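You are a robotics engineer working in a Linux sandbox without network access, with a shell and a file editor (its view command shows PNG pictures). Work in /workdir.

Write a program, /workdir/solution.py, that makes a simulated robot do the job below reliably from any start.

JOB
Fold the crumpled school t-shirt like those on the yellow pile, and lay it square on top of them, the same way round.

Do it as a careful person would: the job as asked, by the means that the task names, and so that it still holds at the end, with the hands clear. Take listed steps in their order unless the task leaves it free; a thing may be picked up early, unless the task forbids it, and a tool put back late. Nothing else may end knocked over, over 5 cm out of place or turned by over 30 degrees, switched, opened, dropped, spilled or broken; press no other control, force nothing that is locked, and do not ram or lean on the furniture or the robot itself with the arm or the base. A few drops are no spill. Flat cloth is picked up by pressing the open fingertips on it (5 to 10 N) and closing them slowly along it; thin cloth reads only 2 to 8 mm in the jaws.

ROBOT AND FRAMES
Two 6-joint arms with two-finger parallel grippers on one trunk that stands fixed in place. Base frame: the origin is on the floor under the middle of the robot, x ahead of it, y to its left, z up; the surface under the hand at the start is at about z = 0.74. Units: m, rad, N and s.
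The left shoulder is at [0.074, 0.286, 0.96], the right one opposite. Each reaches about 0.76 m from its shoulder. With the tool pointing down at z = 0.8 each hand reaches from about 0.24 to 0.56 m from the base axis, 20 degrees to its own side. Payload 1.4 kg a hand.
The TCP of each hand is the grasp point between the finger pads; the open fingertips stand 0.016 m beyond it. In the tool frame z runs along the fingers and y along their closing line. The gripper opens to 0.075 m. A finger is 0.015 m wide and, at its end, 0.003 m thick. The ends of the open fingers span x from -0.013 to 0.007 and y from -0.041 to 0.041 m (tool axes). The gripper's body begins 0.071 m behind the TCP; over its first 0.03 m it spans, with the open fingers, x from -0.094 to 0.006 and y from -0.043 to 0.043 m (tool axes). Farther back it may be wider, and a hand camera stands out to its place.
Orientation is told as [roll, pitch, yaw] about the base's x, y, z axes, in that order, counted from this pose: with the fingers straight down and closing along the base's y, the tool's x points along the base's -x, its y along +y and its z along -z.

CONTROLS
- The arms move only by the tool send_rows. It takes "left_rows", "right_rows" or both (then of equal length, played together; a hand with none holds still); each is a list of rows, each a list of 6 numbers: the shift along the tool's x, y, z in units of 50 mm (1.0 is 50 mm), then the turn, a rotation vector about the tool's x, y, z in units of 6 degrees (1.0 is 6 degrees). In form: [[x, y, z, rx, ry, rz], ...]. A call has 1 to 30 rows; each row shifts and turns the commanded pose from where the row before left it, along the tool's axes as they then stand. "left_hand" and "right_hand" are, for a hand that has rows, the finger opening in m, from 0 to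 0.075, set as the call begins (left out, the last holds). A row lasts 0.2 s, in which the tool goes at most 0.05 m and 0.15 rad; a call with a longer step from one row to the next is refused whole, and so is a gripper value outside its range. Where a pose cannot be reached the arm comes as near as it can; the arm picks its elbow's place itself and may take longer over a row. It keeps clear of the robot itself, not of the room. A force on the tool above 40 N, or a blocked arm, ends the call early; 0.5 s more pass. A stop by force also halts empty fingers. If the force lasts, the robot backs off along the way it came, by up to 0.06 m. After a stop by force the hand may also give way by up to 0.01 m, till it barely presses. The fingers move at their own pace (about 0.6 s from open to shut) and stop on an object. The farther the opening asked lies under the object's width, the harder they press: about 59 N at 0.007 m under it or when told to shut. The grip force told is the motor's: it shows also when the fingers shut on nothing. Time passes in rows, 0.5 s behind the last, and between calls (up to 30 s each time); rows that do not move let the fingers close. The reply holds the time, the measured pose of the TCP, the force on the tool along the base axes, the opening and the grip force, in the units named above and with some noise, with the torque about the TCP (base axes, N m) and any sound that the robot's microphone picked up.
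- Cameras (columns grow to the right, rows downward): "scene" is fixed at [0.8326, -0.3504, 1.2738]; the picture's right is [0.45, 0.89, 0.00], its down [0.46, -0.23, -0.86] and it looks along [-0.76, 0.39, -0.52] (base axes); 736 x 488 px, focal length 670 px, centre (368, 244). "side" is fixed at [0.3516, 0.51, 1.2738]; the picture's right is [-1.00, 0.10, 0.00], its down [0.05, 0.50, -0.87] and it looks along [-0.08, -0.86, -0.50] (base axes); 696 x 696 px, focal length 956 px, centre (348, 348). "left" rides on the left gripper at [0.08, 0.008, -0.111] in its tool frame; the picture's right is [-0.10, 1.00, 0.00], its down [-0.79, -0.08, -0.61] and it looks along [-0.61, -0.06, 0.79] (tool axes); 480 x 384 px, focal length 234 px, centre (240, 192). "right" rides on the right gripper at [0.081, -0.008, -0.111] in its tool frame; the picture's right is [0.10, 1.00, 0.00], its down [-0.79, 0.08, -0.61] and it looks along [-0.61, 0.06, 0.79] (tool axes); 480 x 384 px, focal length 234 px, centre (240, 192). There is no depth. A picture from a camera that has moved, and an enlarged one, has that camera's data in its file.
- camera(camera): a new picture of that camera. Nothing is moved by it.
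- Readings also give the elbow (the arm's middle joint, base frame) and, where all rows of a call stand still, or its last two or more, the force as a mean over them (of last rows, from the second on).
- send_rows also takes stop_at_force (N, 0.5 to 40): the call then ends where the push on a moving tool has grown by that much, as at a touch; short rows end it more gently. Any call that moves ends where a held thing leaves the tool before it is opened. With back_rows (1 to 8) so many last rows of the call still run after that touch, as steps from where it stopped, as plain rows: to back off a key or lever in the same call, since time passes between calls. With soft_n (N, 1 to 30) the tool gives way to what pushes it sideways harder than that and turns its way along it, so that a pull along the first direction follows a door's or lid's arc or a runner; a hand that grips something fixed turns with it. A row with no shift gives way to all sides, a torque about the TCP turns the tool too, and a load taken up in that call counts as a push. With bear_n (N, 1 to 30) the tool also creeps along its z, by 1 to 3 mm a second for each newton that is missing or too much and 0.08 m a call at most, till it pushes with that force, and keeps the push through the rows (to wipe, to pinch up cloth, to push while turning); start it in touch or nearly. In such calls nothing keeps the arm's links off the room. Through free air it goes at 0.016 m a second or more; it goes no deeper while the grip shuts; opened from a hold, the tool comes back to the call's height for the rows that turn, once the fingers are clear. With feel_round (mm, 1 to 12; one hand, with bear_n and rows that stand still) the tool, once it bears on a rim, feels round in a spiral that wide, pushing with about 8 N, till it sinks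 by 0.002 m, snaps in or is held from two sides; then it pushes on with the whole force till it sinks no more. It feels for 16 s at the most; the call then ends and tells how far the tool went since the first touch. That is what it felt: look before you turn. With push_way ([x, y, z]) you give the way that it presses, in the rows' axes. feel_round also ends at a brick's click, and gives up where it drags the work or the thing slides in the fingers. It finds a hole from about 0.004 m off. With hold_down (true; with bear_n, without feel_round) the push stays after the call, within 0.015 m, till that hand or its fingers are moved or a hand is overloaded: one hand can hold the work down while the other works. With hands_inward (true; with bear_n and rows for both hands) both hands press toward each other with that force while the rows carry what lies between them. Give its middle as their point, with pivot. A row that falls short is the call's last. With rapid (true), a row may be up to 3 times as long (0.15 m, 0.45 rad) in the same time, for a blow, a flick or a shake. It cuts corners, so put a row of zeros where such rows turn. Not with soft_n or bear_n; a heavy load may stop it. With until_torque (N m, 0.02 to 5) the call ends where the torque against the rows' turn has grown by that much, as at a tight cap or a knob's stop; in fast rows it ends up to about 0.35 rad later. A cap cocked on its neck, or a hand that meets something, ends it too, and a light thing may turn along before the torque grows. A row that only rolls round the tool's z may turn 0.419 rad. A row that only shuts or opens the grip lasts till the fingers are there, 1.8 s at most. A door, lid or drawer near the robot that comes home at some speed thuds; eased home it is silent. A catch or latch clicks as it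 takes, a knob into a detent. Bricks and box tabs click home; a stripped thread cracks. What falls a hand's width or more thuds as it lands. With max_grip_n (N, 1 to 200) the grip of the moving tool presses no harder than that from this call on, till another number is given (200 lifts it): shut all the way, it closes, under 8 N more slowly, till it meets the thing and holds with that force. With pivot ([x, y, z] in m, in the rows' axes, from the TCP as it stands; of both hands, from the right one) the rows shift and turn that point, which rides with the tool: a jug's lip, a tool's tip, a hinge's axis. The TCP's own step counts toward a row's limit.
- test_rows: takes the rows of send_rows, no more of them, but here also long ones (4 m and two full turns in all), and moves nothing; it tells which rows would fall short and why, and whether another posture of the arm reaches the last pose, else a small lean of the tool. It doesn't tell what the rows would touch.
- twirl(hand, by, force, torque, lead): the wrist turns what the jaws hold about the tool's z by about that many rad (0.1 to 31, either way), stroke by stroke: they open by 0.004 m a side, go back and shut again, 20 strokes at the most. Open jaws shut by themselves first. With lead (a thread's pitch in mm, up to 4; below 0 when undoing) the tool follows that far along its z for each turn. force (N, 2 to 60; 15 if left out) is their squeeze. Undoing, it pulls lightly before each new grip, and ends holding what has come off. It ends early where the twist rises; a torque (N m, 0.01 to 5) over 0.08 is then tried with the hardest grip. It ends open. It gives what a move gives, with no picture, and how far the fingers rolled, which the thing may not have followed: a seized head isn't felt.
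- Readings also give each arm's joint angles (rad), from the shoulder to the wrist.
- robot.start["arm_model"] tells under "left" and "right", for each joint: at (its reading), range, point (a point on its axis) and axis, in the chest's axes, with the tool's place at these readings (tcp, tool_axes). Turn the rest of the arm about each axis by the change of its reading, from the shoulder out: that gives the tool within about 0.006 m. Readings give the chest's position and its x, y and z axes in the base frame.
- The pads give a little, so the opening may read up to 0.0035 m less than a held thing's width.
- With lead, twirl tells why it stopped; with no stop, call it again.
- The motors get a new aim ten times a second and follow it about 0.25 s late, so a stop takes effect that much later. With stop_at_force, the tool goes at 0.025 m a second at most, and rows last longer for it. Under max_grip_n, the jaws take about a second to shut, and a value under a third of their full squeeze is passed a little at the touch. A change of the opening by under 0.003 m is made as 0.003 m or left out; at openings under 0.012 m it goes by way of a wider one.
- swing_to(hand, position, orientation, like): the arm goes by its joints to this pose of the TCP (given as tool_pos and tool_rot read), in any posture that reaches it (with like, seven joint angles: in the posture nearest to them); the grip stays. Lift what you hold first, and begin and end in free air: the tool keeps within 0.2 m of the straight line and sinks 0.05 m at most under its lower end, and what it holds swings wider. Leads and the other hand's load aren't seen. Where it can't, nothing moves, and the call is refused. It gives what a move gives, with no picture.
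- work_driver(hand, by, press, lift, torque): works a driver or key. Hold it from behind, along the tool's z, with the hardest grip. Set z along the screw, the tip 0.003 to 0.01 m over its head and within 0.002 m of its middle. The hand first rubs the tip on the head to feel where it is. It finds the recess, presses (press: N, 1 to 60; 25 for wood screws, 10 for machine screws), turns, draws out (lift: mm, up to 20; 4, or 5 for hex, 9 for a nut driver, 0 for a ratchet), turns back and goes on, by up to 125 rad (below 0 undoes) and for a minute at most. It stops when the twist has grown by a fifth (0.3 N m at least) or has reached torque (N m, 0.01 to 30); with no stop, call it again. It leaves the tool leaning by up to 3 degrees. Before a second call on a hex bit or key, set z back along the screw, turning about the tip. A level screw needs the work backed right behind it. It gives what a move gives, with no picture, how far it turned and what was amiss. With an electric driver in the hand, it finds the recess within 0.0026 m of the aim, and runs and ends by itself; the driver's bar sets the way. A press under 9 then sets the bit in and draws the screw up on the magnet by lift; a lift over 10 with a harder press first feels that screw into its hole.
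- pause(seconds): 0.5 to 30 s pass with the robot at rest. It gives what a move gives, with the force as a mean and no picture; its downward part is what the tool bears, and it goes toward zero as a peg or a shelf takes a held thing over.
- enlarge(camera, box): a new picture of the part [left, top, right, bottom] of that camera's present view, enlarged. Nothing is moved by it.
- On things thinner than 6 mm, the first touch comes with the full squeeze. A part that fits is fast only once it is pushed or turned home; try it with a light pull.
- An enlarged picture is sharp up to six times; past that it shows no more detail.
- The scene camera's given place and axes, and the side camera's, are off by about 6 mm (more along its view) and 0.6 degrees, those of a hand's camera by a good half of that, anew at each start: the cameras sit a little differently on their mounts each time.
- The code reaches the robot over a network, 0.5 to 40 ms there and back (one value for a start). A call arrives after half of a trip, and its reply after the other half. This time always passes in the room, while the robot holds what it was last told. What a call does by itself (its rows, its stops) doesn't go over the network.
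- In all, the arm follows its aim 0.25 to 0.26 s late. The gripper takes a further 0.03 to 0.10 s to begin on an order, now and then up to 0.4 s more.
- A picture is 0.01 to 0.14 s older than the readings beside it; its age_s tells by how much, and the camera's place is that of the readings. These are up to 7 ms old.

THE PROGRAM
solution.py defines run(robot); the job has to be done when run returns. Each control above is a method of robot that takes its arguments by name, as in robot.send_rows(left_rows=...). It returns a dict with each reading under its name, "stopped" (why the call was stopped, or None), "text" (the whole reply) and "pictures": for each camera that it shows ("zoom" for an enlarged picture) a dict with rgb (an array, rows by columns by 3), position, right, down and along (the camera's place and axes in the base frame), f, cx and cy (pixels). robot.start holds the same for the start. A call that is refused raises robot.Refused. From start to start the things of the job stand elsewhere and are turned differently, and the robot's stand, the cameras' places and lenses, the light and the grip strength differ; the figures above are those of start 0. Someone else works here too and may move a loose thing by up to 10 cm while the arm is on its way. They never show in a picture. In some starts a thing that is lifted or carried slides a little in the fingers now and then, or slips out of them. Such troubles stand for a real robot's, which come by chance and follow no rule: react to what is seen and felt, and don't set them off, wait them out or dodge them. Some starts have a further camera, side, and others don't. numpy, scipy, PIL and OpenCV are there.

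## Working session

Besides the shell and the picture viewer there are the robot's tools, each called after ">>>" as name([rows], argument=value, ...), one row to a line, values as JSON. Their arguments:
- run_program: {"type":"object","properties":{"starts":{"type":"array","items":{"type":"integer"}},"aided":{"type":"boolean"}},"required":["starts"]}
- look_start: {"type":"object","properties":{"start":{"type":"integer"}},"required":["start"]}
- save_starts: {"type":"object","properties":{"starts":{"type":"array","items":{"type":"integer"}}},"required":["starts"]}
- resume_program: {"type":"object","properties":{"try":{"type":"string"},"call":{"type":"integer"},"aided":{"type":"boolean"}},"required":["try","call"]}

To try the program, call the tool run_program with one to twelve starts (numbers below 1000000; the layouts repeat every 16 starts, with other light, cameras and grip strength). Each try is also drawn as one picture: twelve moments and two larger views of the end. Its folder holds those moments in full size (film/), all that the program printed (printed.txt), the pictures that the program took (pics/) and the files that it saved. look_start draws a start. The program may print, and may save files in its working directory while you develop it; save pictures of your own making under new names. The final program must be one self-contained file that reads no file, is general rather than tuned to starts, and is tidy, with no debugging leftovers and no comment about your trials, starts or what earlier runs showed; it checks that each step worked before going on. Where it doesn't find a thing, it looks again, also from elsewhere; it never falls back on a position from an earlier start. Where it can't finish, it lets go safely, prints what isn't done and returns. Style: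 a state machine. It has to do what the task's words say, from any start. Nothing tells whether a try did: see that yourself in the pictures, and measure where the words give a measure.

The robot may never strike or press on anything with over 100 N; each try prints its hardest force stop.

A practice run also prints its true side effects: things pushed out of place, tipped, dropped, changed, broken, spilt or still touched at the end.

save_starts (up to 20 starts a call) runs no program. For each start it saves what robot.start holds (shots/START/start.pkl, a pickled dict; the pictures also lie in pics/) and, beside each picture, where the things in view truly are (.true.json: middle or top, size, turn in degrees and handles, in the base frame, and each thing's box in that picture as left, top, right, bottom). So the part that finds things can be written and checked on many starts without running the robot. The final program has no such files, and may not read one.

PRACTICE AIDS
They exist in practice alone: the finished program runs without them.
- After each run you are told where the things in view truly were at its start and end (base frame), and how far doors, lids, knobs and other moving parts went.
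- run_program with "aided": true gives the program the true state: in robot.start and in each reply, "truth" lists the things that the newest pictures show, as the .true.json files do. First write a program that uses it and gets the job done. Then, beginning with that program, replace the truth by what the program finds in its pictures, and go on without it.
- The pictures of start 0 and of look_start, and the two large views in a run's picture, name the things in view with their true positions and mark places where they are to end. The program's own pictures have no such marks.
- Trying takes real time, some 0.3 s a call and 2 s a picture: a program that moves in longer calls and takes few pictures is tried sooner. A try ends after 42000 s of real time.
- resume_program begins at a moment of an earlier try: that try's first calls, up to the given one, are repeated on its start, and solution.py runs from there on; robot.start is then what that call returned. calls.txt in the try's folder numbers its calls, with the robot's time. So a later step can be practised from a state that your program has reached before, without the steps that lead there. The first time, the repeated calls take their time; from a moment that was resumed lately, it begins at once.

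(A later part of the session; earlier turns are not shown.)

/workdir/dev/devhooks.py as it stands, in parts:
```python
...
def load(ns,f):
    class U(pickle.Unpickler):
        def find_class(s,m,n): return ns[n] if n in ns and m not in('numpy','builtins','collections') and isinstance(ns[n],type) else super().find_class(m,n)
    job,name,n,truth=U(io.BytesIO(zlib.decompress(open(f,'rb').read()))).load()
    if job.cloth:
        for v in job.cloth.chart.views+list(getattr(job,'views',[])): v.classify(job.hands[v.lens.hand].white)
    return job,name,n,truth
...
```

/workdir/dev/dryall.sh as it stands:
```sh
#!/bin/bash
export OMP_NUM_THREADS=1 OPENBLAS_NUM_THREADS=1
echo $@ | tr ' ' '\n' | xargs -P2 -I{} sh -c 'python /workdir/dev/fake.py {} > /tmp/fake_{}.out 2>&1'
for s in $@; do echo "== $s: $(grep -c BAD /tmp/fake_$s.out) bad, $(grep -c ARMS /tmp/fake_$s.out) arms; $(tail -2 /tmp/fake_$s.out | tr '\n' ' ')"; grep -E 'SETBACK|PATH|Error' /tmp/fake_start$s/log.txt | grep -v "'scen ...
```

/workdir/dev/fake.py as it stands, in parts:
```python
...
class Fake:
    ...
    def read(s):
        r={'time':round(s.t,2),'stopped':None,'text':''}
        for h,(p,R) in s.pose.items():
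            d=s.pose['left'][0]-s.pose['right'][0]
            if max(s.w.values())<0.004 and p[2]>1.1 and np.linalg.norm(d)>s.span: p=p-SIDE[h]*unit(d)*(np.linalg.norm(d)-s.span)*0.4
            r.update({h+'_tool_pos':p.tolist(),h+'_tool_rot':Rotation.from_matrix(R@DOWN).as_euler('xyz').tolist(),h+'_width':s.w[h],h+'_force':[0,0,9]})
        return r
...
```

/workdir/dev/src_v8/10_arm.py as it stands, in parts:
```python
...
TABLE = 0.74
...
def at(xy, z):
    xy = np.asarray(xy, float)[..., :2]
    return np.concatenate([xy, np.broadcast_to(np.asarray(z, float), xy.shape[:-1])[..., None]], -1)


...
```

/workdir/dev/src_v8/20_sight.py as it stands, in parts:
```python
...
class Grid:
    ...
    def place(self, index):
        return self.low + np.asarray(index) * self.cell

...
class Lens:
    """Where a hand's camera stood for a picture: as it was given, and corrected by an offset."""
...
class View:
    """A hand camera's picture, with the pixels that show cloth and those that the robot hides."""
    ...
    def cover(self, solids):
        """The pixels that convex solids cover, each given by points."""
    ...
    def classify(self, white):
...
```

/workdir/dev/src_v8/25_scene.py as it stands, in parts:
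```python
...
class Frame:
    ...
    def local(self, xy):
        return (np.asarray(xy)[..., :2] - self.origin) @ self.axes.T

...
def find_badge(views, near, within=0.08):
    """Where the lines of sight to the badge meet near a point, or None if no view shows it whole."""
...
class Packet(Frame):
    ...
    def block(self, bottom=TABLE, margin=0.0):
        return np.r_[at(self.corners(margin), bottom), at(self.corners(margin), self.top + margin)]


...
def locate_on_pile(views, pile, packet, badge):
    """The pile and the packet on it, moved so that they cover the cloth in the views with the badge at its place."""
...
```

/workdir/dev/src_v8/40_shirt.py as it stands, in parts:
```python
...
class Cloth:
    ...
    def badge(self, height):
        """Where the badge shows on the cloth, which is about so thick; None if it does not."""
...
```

```bash
cd /workdir; cat dev/big.py | head -30; cat > /tmp/mis.py <<'E'
import sys,glob,pickle; sys.argv=sys.argv[:1]
exec(open('/workdir/dev/replay.py').read().split('for f in A:')[0])
def views_of(f):
    d=pickle.load(open(f,'rb')); out=[]
    for w in d['views']:
        v=View.__new__(View); v.lens=Lens.__new__(Lens); v.lens.__dict__.update({k:x for k,x in w.items() if k not in('rgb','clear','white')}); v.rgb=w['rgb']; v.clear=np.unpackbits(w['clear']).reshape(v.rgb.shape[:2]).astype(bool); v.classify(w['white']); out.append(v)
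    return out
for d in sorted(glob.glob('/workdir/runs/02[89]_start*')):
    st=sorted(glob.glob(d+'/state_*_stack.z')); ms=sorted(glob.glob(d+'/m*_stacked.pkl'))
    if not ms: continue
    job=devhooks.load(ns,st[-1])[0]
    for m in (ms[0],ms[-1]):
        views=views_of(m); badge=find_badge(views, at(job.pile.place(job.packet.badge), job.pile.top + 0.015), 0.1)
        below,above=locate_on_pile(views,job.pile,job.packet,badge)
        zones=[v.clear&v.cover([job.pile.block(TABLE,0.12)]) for v in views]; area=sum((v.clear&v.cover([job.pile.block()])).sum() for v in views)
        cov=[v.cover([below.block(),above.block(job.pile.top)]) for v in views]
        print(m[14:],'wrong %.3f'%(sum(((c!=v.cloth)&z).sum() for c,v,z in zip(cov,views,zones))/area),'extra %.3f'%(sum((~c&v.cloth&z).sum() for c,v,z in zip(cov,views,zones))/area),'pile moved',job.pile.local(below.origin).round(3),'badge h %.3f'%(badge[2]-job.pile.top))
E
python /tmp/mis.py
```

```text
"""big.py COLS H reach files... : sharp maps of kept states"""
exec(open('/workdir/dev/off.py').read())
def bigmap(f,reach=0.3,cell=0.001,z=0.746,best=False):
    V,g,t=loadmap(f); ch=Map(V,g); b=ch.blobs()
    c=np.array(t['own_corners'])[:,:2].mean(0) if t else g.xy[b[0]].mean(0)
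    b=min(b,key=lambda m:np.linalg.norm(g.xy[m].mean(0)-c)); p=g.xy[b]; c=(p.min(0)+p.max(0))/2
    G=around(c,reach,cell); M=Map(V,G,z)
    im=np.ascontiguousarray(np.clip((M.colour*0.98)**1.3*255,0,255).astype('u1'))
    if t:
        for p,col in zip(t['own_corners']+[t['neck']],[(255,0,0),(255,90,0),(0,0,255),(0,160,255),(0,0,0)]): cv2.circle(im,tuple(int(v) for v in G.index(p)[::-1]),4,col,-1)
    im=np.ascontiguousarray(im[::-1,::-1]); cv2.putText(im,f.split('runs/')[-1][:-4]+(f" {t['lies_open']} {t['top_z']}" if t else ''),(3,16),0,0.55,(255,0,255),1); return im
if __name__=='__main__':
    save(tile([bigmap(f,float(sys.argv[3])) for f in sys.argv[4:]],int(sys.argv[1]),int(sys.argv[2])))
028_start16/m0212_stacked.pkl wrong 0.090 extra 0.045 pile moved [0. 0.] badge h 0.022
028_start16/m0223_stacked.pkl wrong 0.102 extra 0.061 pile moved [0. 0.] badge h 0.026
028_start17/m0182_stacked.pkl wrong 0.071 extra 0.028 pile moved [ 0.022 -0.   ] badge h 0.032
028_start17/m0204_stacked.pkl wrong 0.067 extra 0.041 pile moved [-0.     0.002] badge h 0.029
028_start22/m0169_stacked.pkl wrong 0.063 extra 0.030 pile moved [0. 0.] badge h 0.024
028_start22/m0169_stacked.pkl wrong 0.063 extra 0.030 pile moved [0. 0.] badge h 0.024
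028_start23/m0154_stacked.pkl wrong 0.065 extra 0.038 pile moved [0. 0.] badge h 0.024
028_start23/m0154_stacked.pkl wrong 0.065 extra 0.038 pile moved [0. 0.] badge h 0.024
028_start24/m0137_stacked.pkl wrong 0.083 extra 0.038 pile moved [0. 0.] badge h 0.023
028_start24/m0148_stacked.pkl wrong 0.091 extra 0.038 pile moved [0. 0.] badge h 0.021
028_start25/m0146_stacked.pkl wrong 0.080 extra 0.045 pile moved [0. 0.] badge h 0.021
028_start25/m0168_stacked.pkl wrong 0.075 extra 0.056 pile moved [-0.     0.005] badge h 0.022
029_start28/m0152_stacked.pkl wrong 0.215 extra 0.103 pile moved [0.    0.042] badge h 0.031
029_start28/m0196_stacked.pkl wrong 0.568 extra 0.459 pile moved [-0.   -0.01] badge h 0.036
029_start32/m0180_stacked.pkl wrong 0.051 extra 0.030 pile moved [0. 0.] badge h 0.026
029_start32/m0191_stacked.pkl wrong 0.049 extra 0.035 pile moved [0. 0.] badge h 0.026
029_start34/m0185_stacked.pkl wrong 0.074 extra 0.039 pile moved [ 0.008 -0.005] badge h 0.023
029_start34/m0196_stacked.pkl wrong 0.085 extra 0.067 pile moved [0. 0.] badge h 0.024
029_start35/m0269_stacked.pkl wrong 0.061 extra 0.032 pile moved [0. 0.] badge h 0.022
029_start35/m0313_stacked.pkl wrong 0.059 extra 0.025 pile moved [-0.    -0.003] badge h 0.021
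029_start39/m0142_stacked.pkl wrong 0.061 extra 0.038 pile moved [0.005 0.002] badge h 0.025
029_start39/m0153_stacked.pkl wrong 0.070 extra 0.048 pile moved [0. 0.] badge h 0.023
029_start40/m0150_stacked.pkl wrong 0.060 extra 0.026 pile moved [ 0.002 -0.   ] badge h 0.019
029_start40/m0161_stacked.pkl wrong 0.083 extra 0.052 pile moved [0. 0.] badge h 0.019
029_start42/m0199_stacked.pkl wrong 0.075 extra 0.029 pile moved [-0.     0.002] badge h 0.023
029_start42/m0243_stacked.pkl wrong 0.095 extra 0.057 pile moved [0. 0.] badge h 0.025
029_start47/m0155_stacked.pkl wrong 0.110 extra 0.036 pile moved [0. 0.] badge h 0.021
029_start47/m0177_stacked.pkl wrong 0.097 extra 0.049 pile moved [-0.003 -0.   ] badge h 0.021
```

```bash
cd /workdir; (timeout 200 dev/dryall.sh 4 13 | cut -c1-400); grep -hE "lay site|first \[|spread 0|trail (left|right)" /tmp/fake_start4/log.txt | head -8 | cut -c1-200;  grep -hE "lay site|first \[|spread 0|trail (left|right)" /tmp/fake_start13/log.txt | head -8 | cut -c1-200; grep -h "lay site" runs/029_start*/log.txt | awk '{print $NF}' | sort -n | tail -3
```

```text
== 4: 16 bad, 0 arms; recover the shirt is not folded robot time 210 cpu 41 
[62 74s 15] SETBACK take_corners the shirt is out of reach
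[81 87s 19] SETBACK take_corners the shirt is out of reach
[100 103s 24] SETBACK take_corners the shirt is out of reach
[119 117s 28] SETBACK take_corners the shirt is out of reach
[187 210s 41] SETBACK take_hem the shirt is out of reach
PATH survey take_tip start_afresh trail trail try_span lay_down take_corners ! recover take_corners ! recover take_corners ! recover take_corners ! recover take_tip start_afresh trail trail try_span lay_down take_hem lay_flat first_side take_hem !
== 13: 0 bad, 0 arms; recover the shirt is not folded robot time 192 cpu 38 
[59 70s 15] SETBACK take_corners the shirt is out of reach
[78 83s 19] SETBACK take_corners the shirt is out of reach
[97 96s 23] SETBACK take_corners the shirt is out of reach
[116 109s 28] SETBACK take_corners the shirt is out of reach
[175 192s 39] SETBACK take_hem the shirt is out of reach
PATH survey take_tip start_afresh trail trail try_span lay_down take_corners ! recover take_corners ! recover take_corners ! recover take_corners ! recover take_tip start_afresh trail trail try_span lay_down take_hem lay_flat first_side take_hem !
[38 37s 11] trail left [0.36 0.35] [0.259 0.966] tip [-0.15   0.002]
[46 53s 12] trail left [0.36 0.35] [0.259 0.966] tip [-0.15   0.002]
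[53 63s 13] spread 0.454 [0.345 0.38 ] [0.985 0.174]
[146 148s 34] trail left [0.36 0.35] [0.259 0.966] tip [-0.15   0.002]
[154 162s 35] trail left [0.36 0.35] [0.259 0.966] tip [-0.15   0.002]
[161 172s 36] spread 0.454 [0.345 0.38 ] [0.985 0.174]
[174 189s 38] lay site [0.165 0.365] [1. 0.] 3.45
[187 210s 41] first []
[38 36s 11] trail left [0.36 0.35] [0.259 0.966] tip [-0.15   0.002]
[46 52s 12] trail left [0.36 0.35] [0.259 0.966] tip [-0.15   0.002]
[53 61s 13] spread 0.451 [0.42 0.35] [1. 0.]
[143 138s 33] trail left [0.36 0.35] [0.259 0.966] tip [-0.152  0.002]
[151 154s 34] trail left [0.36 0.35] [0.259 0.966] tip [-0.152  0.002]
[158 164s 35] spread 0.451 [0.42 0.35] [1. 0.]
[168 177s 37] lay site [0.255 0.44 ] [ 0.94  -0.342] 2.59
[175 192s 39] first []
0.68
0.72
0.72
```

```bash
cd /workdir; grep -n -A8 "def turn_over" dev/src_v[3-7]*/50_job.py | head -80
```

```text
dev/src_v6/50_job.py:283:    def turn_over(self):
dev/src_v6/50_job.py-284-        """Pinch both sleeves, to lay the shirt down the other way, with the other face up."""
dev/src_v6/50_job.py-285-        self.lay_sign = -self.take_pair(SLEEVE, (0.3, 1))
dev/src_v6/50_job.py-286-        return self.spread
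dev/src_v6/50_job.py-287-
dev/src_v6/50_job.py-288-    def take_hem(self):
dev/src_v6/50_job.py-289-        """Pinch both corners of the hem."""
dev/src_v6/50_job.py-290-        self.side = self.take_pair(HEM, (-1, 1))
dev/src_v6/50_job.py-291-        return self.lay_flat
--
dev/src_v7/50_job.py:309:    def turn_over(self):
dev/src_v7/50_job.py-310-        """Pinch both sleeves, to lay the shirt down the other way, with the other face up."""
dev/src_v7/50_job.py-311-        self.lay_sign = -self.take_pair(SLEEVE, (0.3, 1))
dev/src_v7/50_job.py-312-        return self.spread
dev/src_v7/50_job.py-313-
dev/src_v7/50_job.py-314-    def take_hem(self):
dev/src_v7/50_job.py-315-        """Pinch both corners of the hem."""
dev/src_v7/50_job.py-316-        self.side = self.take_pair(HEM, (-1, 1))
dev/src_v7/50_job.py-317-        return self.lay_flat
--
dev/src_v7b/50_job.py:312:    def turn_over(self):
dev/src_v7b/50_job.py-313-        """Pinch both sleeves, to lay the shirt down the other way, with the other face up."""
dev/src_v7b/50_job.py-314-        self.lay_sign = -self.take_pair(SLEEVE, (0.3, 1))
dev/src_v7b/50_job.py-315-        return self.spread
dev/src_v7b/50_job.py-316-
dev/src_v7b/50_job.py-317-    def take_hem(self):
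dev/src_v7b/50_job.py-318-        """Pinch both corners of the hem."""
dev/src_v7b/50_job.py-319-        self.side = self.take_pair(HEM, (-1, 1))
dev/src_v7b/50_job.py-320-        return self.lay_flat
```

```bash
cd /workdir; cat dev/src/20_sight.py; sed -n 1,60p dev/src/25_scene.py
```

```text
# ---------------------------------------------------------------- pictures and maps

# The open gripper in the left hand's picture, in focal lengths from the centre; mirrored for the right.
GRIPPER_OUTLINE = (np.array([(172, 154), (188, 164), (190, 294), (228, 292), (230, 266), (294, 262), (285, 152),
                             (301, 144), (440, 272), (424, 320), (396, 420), (98, 420), (102, 342), (50, 284)])
                   - [240, 192]) / 233.6


def disc(radius):
    size = 2 * int(round(radius)) + 1
    return cv2.getStructuringElement(cv2.MORPH_ELLIPSE, (size, size))


def grown(mask, radius):
    """The mask widened by so many cells, or narrowed for a radius below zero."""
    change = cv2.dilate if radius > 0 else cv2.erode
    return change(mask.astype(np.uint8), disc(abs(radius))) > 0


def blur(image, sigma):
    return cv2.GaussianBlur(image.astype(np.float32), (0, 0), sigma)


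class Grid:
    """Square cells over a part of the table; rows run along x and columns along y."""

    def __init__(self, low, high, cell):
        self.low, self.cell = np.array(low, float), cell
        self.shape = tuple(np.ceil((np.array(high) - self.low) / cell).astype(int))
        self.xy = self.place(np.moveaxis(np.indices(self.shape), 0, -1))

    def place(self, index):
        return self.low + np.asarray(index) * self.cell

    def index(self, xy):
        return (np.asarray(xy)[..., :2] - self.low) / self.cell

    def sample(self, layer, xy, order=1):
        return ndimage.map_coordinates(layer.astype(np.float32), np.moveaxis(self.index(xy), -1, 0), order=order)

    def fill(self, polygon):
        mask = np.zeros(self.shape, np.uint8)
        cv2.fillPoly(mask, [np.round(self.index(polygon)[:, ::-1] * 16).astype(np.int32)], 1, shift=4)
        return mask > 0

    def outline(self, mask):
        contours = cv2.findContours(mask.astype(np.uint8), cv2.RETR_EXTERNAL, cv2.CHAIN_APPROX_NONE)[0]
        return self.place(max(contours, key=cv2.contourArea)[:, 0, ::-1])


ROOM = Grid((0.0, -1.0), (1.05, 1.0), 0.003)


def around(centre, reach, cell=0.002):
    return Grid(np.asarray(centre)[:2] - reach, np.asarray(centre)[:2] + reach, cell)


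class Lens:
    """Where a hand's camera stood for a picture: as it was given, and corrected by an offset."""

    def __init__(self, arm, picture):
        self.hand, self.read = arm.hand, arm.read
        self.f, self.centre = picture['f'], np.array([picture['cx'], picture['cy']]) - 0.5
        self.given = np.array(picture['position']), np.array([picture[k] for k in ('right', 'down', 'along')])
        self.basis = error_basis(arm.hand, *arm.read)
        self.correct(self.basis @ arm.errors)

    def correct(self, offset):
        self.offset = offset
        R = turn(offset[3:])
        self.pivot = self.read[0] + offset[:3]
        self.position, self.axes = self.pivot + R @ (self.given[0] - self.read[0]), self.given[1] @ R.T

    def project(self, points):
        local = (points - self.position) @ self.axes.T
        depth = np.maximum(local[..., 2:], 1e-3)
        return self.centre + self.f * local[..., :2] / depth

    def ground(self, pixels):
        """Where pixels meet the table, and how that changes with the offset."""
        rays = at((pixels - self.centre) / self.f, 1.0) @ self.axes
        points = self.position + rays * (TABLE - self.position[2]) / rays[:, 2:]
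        slide = np.concatenate([np.broadcast_to(np.eye(2), (len(rays), 2, 2)), -(rays[:, :2] / rays[:, 2:])[..., None]], 2)
        swing = np.swapaxes(np.cross(np.eye(3), (points - self.pivot)[:, None]), 1, 2)
        return points[:, :2], np.concatenate([slide, slide @ swing], 2)


class View:
    """A hand camera's picture, with the pixels that show cloth and those that the robot hides."""

    def __init__(self, hand, picture, arms):
        self.lens, self.rgb = Lens(arms[hand], picture), np.asarray(picture['rgb'])
        self.clear = ~self._own_parts(arms[OTHER[hand]])

    def flat(self, layer, grid, z=TABLE):
        pixels = self.lens.project(at(grid.xy, z)).astype(np.float32)
        return cv2.remap(layer.astype(np.float32), pixels, None, cv2.INTER_LINEAR)

    def quality(self, grid, z=TABLE):
        """For each cell, the squared sine of the angle under which it is seen; zero where it is not."""
        rays = at(grid.xy, z) - self.lens.position
        return rays[..., 2] ** 2 / dot(rays, rays) * (self.flat(self.clear, grid, z) > 0.99)

    def cover(self, solids):
        """The pixels that convex solids cover, each given by points."""
        lens, mask = self.lens, np.zeros(self.rgb.shape[:2], np.uint8)
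        for points in solids:
            points = points[(points - lens.position) @ lens.axes[2] > 0.03]
            if len(points) > 2:
                cv2.fillConvexPoly(mask, cv2.convexHull((16 * lens.project(points)).astype(np.int32)), 1, shift=4)
        return mask > 0

    def _own_parts(self, other):
        ring = at(heading(np.linspace(0, 2 * np.pi, 12, endpoint=False)), 0.0)
        shell = np.r_[ring, np.roll(ring, 1, 1), np.roll(ring, 2, 1)] * (BALLS[:, 4, None, None] + 0.016)
        spheres = balls(other.hand, inverse(other.hand, *other.read)[0])[:, None] + shell
        solids = [spheres[GRIPPER].reshape(-1, 3), *spheres[GRIPPER.stop:]]
        solids.append(np.stack(np.meshgrid(*np.linspace(*SHELF, 12).T), -1).reshape(-1, 3))
        hidden = self.cover(solids).astype(np.uint8)
        outline = self.lens.centre + self.lens.f * GRIPPER_OUTLINE * [SIDE[self.lens.hand], 1]
        cv2.fillPoly(hidden, [outline.astype(np.int32)], 1)
        hidden[[0, -1]] = hidden[:, [0, -1]] = 1
        return hidden > 0

    def classify(self, white):
        self.colour = (blur(self.rgb, 0.7) + 2) / white
        red, green, blue = np.moveaxis(self.colour, -1, 0)
        self.light = self.colour.mean(-1)
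        self.pale = self.colour.min(-1) > 0.72 * self.colour.max(-1)
        self.cloth = (blue < 0.72 * green) & (green > 0.68 * red) & (self.light > 0.06)
        self.badge = (green > 1.1 * red) & (blue < 0.85 * green) & (self.light > 0.15)
        self.cloth |= self.badge


def table_white(views):
    """The table's colour as one camera shows it: that of the brightest pale pixels in its views."""
    pixels = np.concatenate([view.rgb[view.clear][::7] for view in views]) + 2.0
    pixels = pixels[pixels.min(1) > 0.55 * pixels.max(1)]
    light = pixels.mean(1)
    return np.median(pixels[light > 0.8 * np.percentile(light, 98)], 0).astype(np.float32)


class Grain:
    """The faint mottling of the bare table that a view shows, seen from above."""

    def __init__(self, view):
        self.lens, self.lens_then = view.lens, copy.copy(view.lens)
        bare = view.clear & ~grown(view.cloth, 5)
        bare &= grown(grown(view.pale & (view.light > 0.58), 3), -7)
        self.seen = seen = view.flat(bare, ROOM) > 0.99
        level = view.flat(np.log(view.rgb.mean(-1) + 3), ROOM) * seen
        wide = blur(seen, 6) + 1e-6
        fine = (blur(level, 1.2) / (blur(seen, 1.2) + 1e-6) - blur(level, 6) / wide) * seen
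        self.pattern = np.clip(4000 * (fine - blur(fine, 6) / wide) * seen, -120, 120).astype(np.int8)

    def pixels(self, cells):
        return self.lens_then.project(at(ROOM.place(cells), TABLE))

    def link(self, other, half=14, reach=24):
        """Pixels of both views that show the same patches of the table, or None."""
        size, edge, pairs = (2 * half, 2 * half), half + reach, []
        usable = (cv2.blur(self.seen * 1.0, size) > 0.8) & (cv2.blur(other.seen * 1.0, size) > 0.5)
        usable[:edge] = usable[-edge:] = usable[:, :edge] = usable[:, -edge:] = False
        one, two = self.pattern.astype(np.float32), other.pattern.astype(np.float32)
        for i, j in np.argwhere(usable[::half, ::half]) * half:
            patch = one[i - half:i + half, j - half:j + half]
            if (np.abs(patch) == 120).mean() > 0.03:
                continue
            score = cv2.matchTemplate(two[i - edge:i + edge, j - edge:j + edge], patch, cv2.TM_CCORR_NORMED)
            _, best, _, (u, v) = cv2.minMaxLoc(score)
            if best > 0.55 and 0 < min(u, v) and max(u, v) < 2 * reach:
                before, after = score[[v - 1, v], [u, u - 1]], score[[v + 1, v], [u, u + 1]]
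                shift = np.array([v, u]) - reach + 0.5 * (before - after) / (before + after - 2 * best - 1e-9)
                pairs.append([i, j, i + shift[0], j + shift[1]])
        if len(pairs) < 4:
            return None
        here, there = np.reshape(pairs, (-1, 2, 2)).swapaxes(0, 1).copy() - 0.5
        model, agreed = cv2.estimateAffinePartial2D(here, there, ransacReprojThreshold=2.5)
        if model is None or agreed.sum() < 4:
            return None
        return self, other, self.pixels(here[agreed[:, 0] > 0]), other.pixels(there[agreed[:, 0] > 0])


class Bundle:
    """Fits both arms' errors so that their cameras agree on the table; it keeps its first views and the latest."""

    def __init__(self, arms, views):
        self.arms, self.kept = arms, len(views)
        for _ in range(2):
            self.grains, self.links = [], []
            self.add(views, len(views), 8)

    def add(self, views, partners=5, steps=5):
        for new in map(Grain, views):
            nearest = sorted(self.grains, key=lambda old: -(old.seen & new.seen).sum())[:partners]
            self.links += filter(None, map(new.link, nearest))
            self.grains.append(new)
        self.grains[self.kept:-14] = []
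        self.links = [link for link in self.links if link[0] in self.grains and link[1] in self.grains]
        self._fit(steps)

    def _fit(self, steps):
        count, lenses = len(ERROR_SPREAD), [grain.lens for grain in self.grains]
        rows = {grain: np.arange(6 * k, 6 * k + 6) for k, grain in enumerate(self.grains)}
        basis = np.concatenate([np.kron([lens.hand == hand for hand in SIDE], lens.basis) for lens in lenses])
        spread, play = np.tile(ERROR_SPREAD, 2) ** 2, np.tile([0.0008] * 3 + [0.0035] * 3, (len(lenses), 1)) ** 2
        offsets, strays = np.concatenate([lens.offset for lens in lenses]), np.ones((len(lenses), 1))
        for step in range(steps):
            prior = np.linalg.inv(basis * spread @ basis.T + np.diag((play * strays).ravel()))
            normal, pull, agreed = prior.copy(), prior @ offsets, [np.zeros((0, 2))]
            for one, two, here, there in self.links:
                (a, slope_a), (b, slope_b) = one.lens.ground(here), two.lens.ground(there)
                miss = np.linalg.norm(a - b, axis=1)
                weight = 1 / (1 + (miss / max(0.002, 0.02 * 0.5 ** step)) ** 2) / 0.003 ** 2
                slope, both = np.concatenate([slope_a, -slope_b], 2), np.r_[rows[one], rows[two]]
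                normal[np.ix_(both, both)] += np.einsum('nia,nib->ab', slope * weight[:, None, None], slope)
                pull[both] += np.einsum('n,nia,ni->a', weight, slope, a - b)
                agreed.append(a[miss < 0.003] if np.median(miss) < 0.003 else a[:0])
            offsets = offsets - np.linalg.solve(normal, pull)
            errors = spread * (basis.T @ prior @ offsets)
            strays = np.maximum(((offsets - basis @ errors).reshape(-1, 6) ** 2 / play).mean(1, keepdims=True) / 2, 1)
            for lens, offset in zip(lenses, offsets.reshape(-1, 6)):
                lens.correct(offset)
        self.arms['left'].errors, self.arms['right'].errors = errors[:count], errors[count:]
        self.agreed = np.concatenate(agreed)


class Map:
    """What several views show at one height, seen from above: cloth is what all of them take for cloth."""

    def __init__(self, views, grid, z=TABLE + 0.004):
        self.grid, self.views = grid, views
        self.seen = np.zeros(grid.shape, bool)
        bare, best = np.zeros(grid.shape, bool), np.zeros(grid.shape)
        self.colour, self.badge = np.zeros(grid.shape + (3,), np.float32), np.zeros(grid.shape, bool)
        for view in views:
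            quality = view.quality(grid, z)
            seen = quality > 0.06
            self.seen |= seen
            bare |= seen & (view.flat(view.cloth, grid, z) < 0.5)
            better = seen & (quality > best)
            best[better] = quality[better]
            self.colour[better] = view.flat(view.colour, grid, z)[better]
            self.badge |= seen & (view.flat(view.badge, grid, z) > 0.5)
        self.cloth = grown(grown(self.seen & ~bare, -1), 1)
        self.badge &= self.cloth

    def blobs(self, least=0.006):
        labels, count = ndimage.label(grown(self.cloth, 1))
        masks = [ndimage.binary_fill_holes(self.cloth & (labels == k + 1)) for k in range(count)
                 if (labels == k + 1).sum() * self.grid.cell ** 2 > least]
        return sorted(masks, key=np.sum, reverse=True)

# ---------------------------------------------------------------- the table and the pile


def find_table(views, agreed):
    """Cells of the table's top, and those among them on which nothing but cloth lies."""
    votes = weight = 0
    for view in views:
        quality = view.quality(ROOM)
        votes = votes + quality * view.flat(view.cloth | view.pale & (view.light > 0.6), ROOM)
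        weight = weight + quality
    labels, count = ndimage.label(grown(grown(votes > 0.55 * weight + 0.01, -4), 4))
    hits = np.bincount(ROOM.sample(labels, agreed, 0).astype(int), minlength=count + 2)
    bare = labels == 1 + np.argmax(hits[1:])
    table = ROOM.fill(cv2.convexHull(ROOM.outline(bare).astype(np.float32))[:, 0])
    return table, bare


def find_room(table, bare, cloth):
    """The free part of the table, bare or under the shirt, within reach and clear of other things; and those things."""
    free = bare | grown(cloth, 17) & table
    things = grown(grown(table & ~free & (shelf_distance(ROOM.xy) > 0.06), -10), 10)
    near = np.min([np.linalg.norm(ROOM.xy - shoulder_axis(hand)[:2], axis=-1) for hand in SIDE], 0) < 0.77
    return grown(grown(free, 5), -5) & near & ~grown(things, 22), things


def depth_in(mask, grid):
    """How far each cell lies inside a mask; below zero outside it."""
    return grid.cell * (ndimage.distance_transform_edt(mask) - ndimage.distance_transform_edt(~mask))


class Frame:
    """A place and a direction on the table; its coordinates run along that way and to the left of it."""

    def __init__(self, origin, way):
        self.origin, self.way = np.array(origin, float), unit(way)

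    @property
    def axes(self):
        return np.array([self.way, across(self.way)])

    def place(self, local):
        return self.origin + np.asarray(local) @ self.axes

    def above(self, local):
        """Points in the air from two coordinates and a height over the table."""
        local = np.asarray(local, float)
        return at(self.place(local[..., :2]), TABLE + local[..., 2])

    def routes(self, plan):
        return {hand: self.above(points) for hand, points in plan.items()}

    def local(self, xy):
        return (np.asarray(xy)[..., :2] - self.origin) @ self.axes.T

    def moved(self, shift, angle=0.0):
        """A copy that is shifted along its own axes and turned."""
        other = copy.copy(self)
        other.origin, other.way = self.place(shift), heading(bearing(self.way) + angle)
        return other
```

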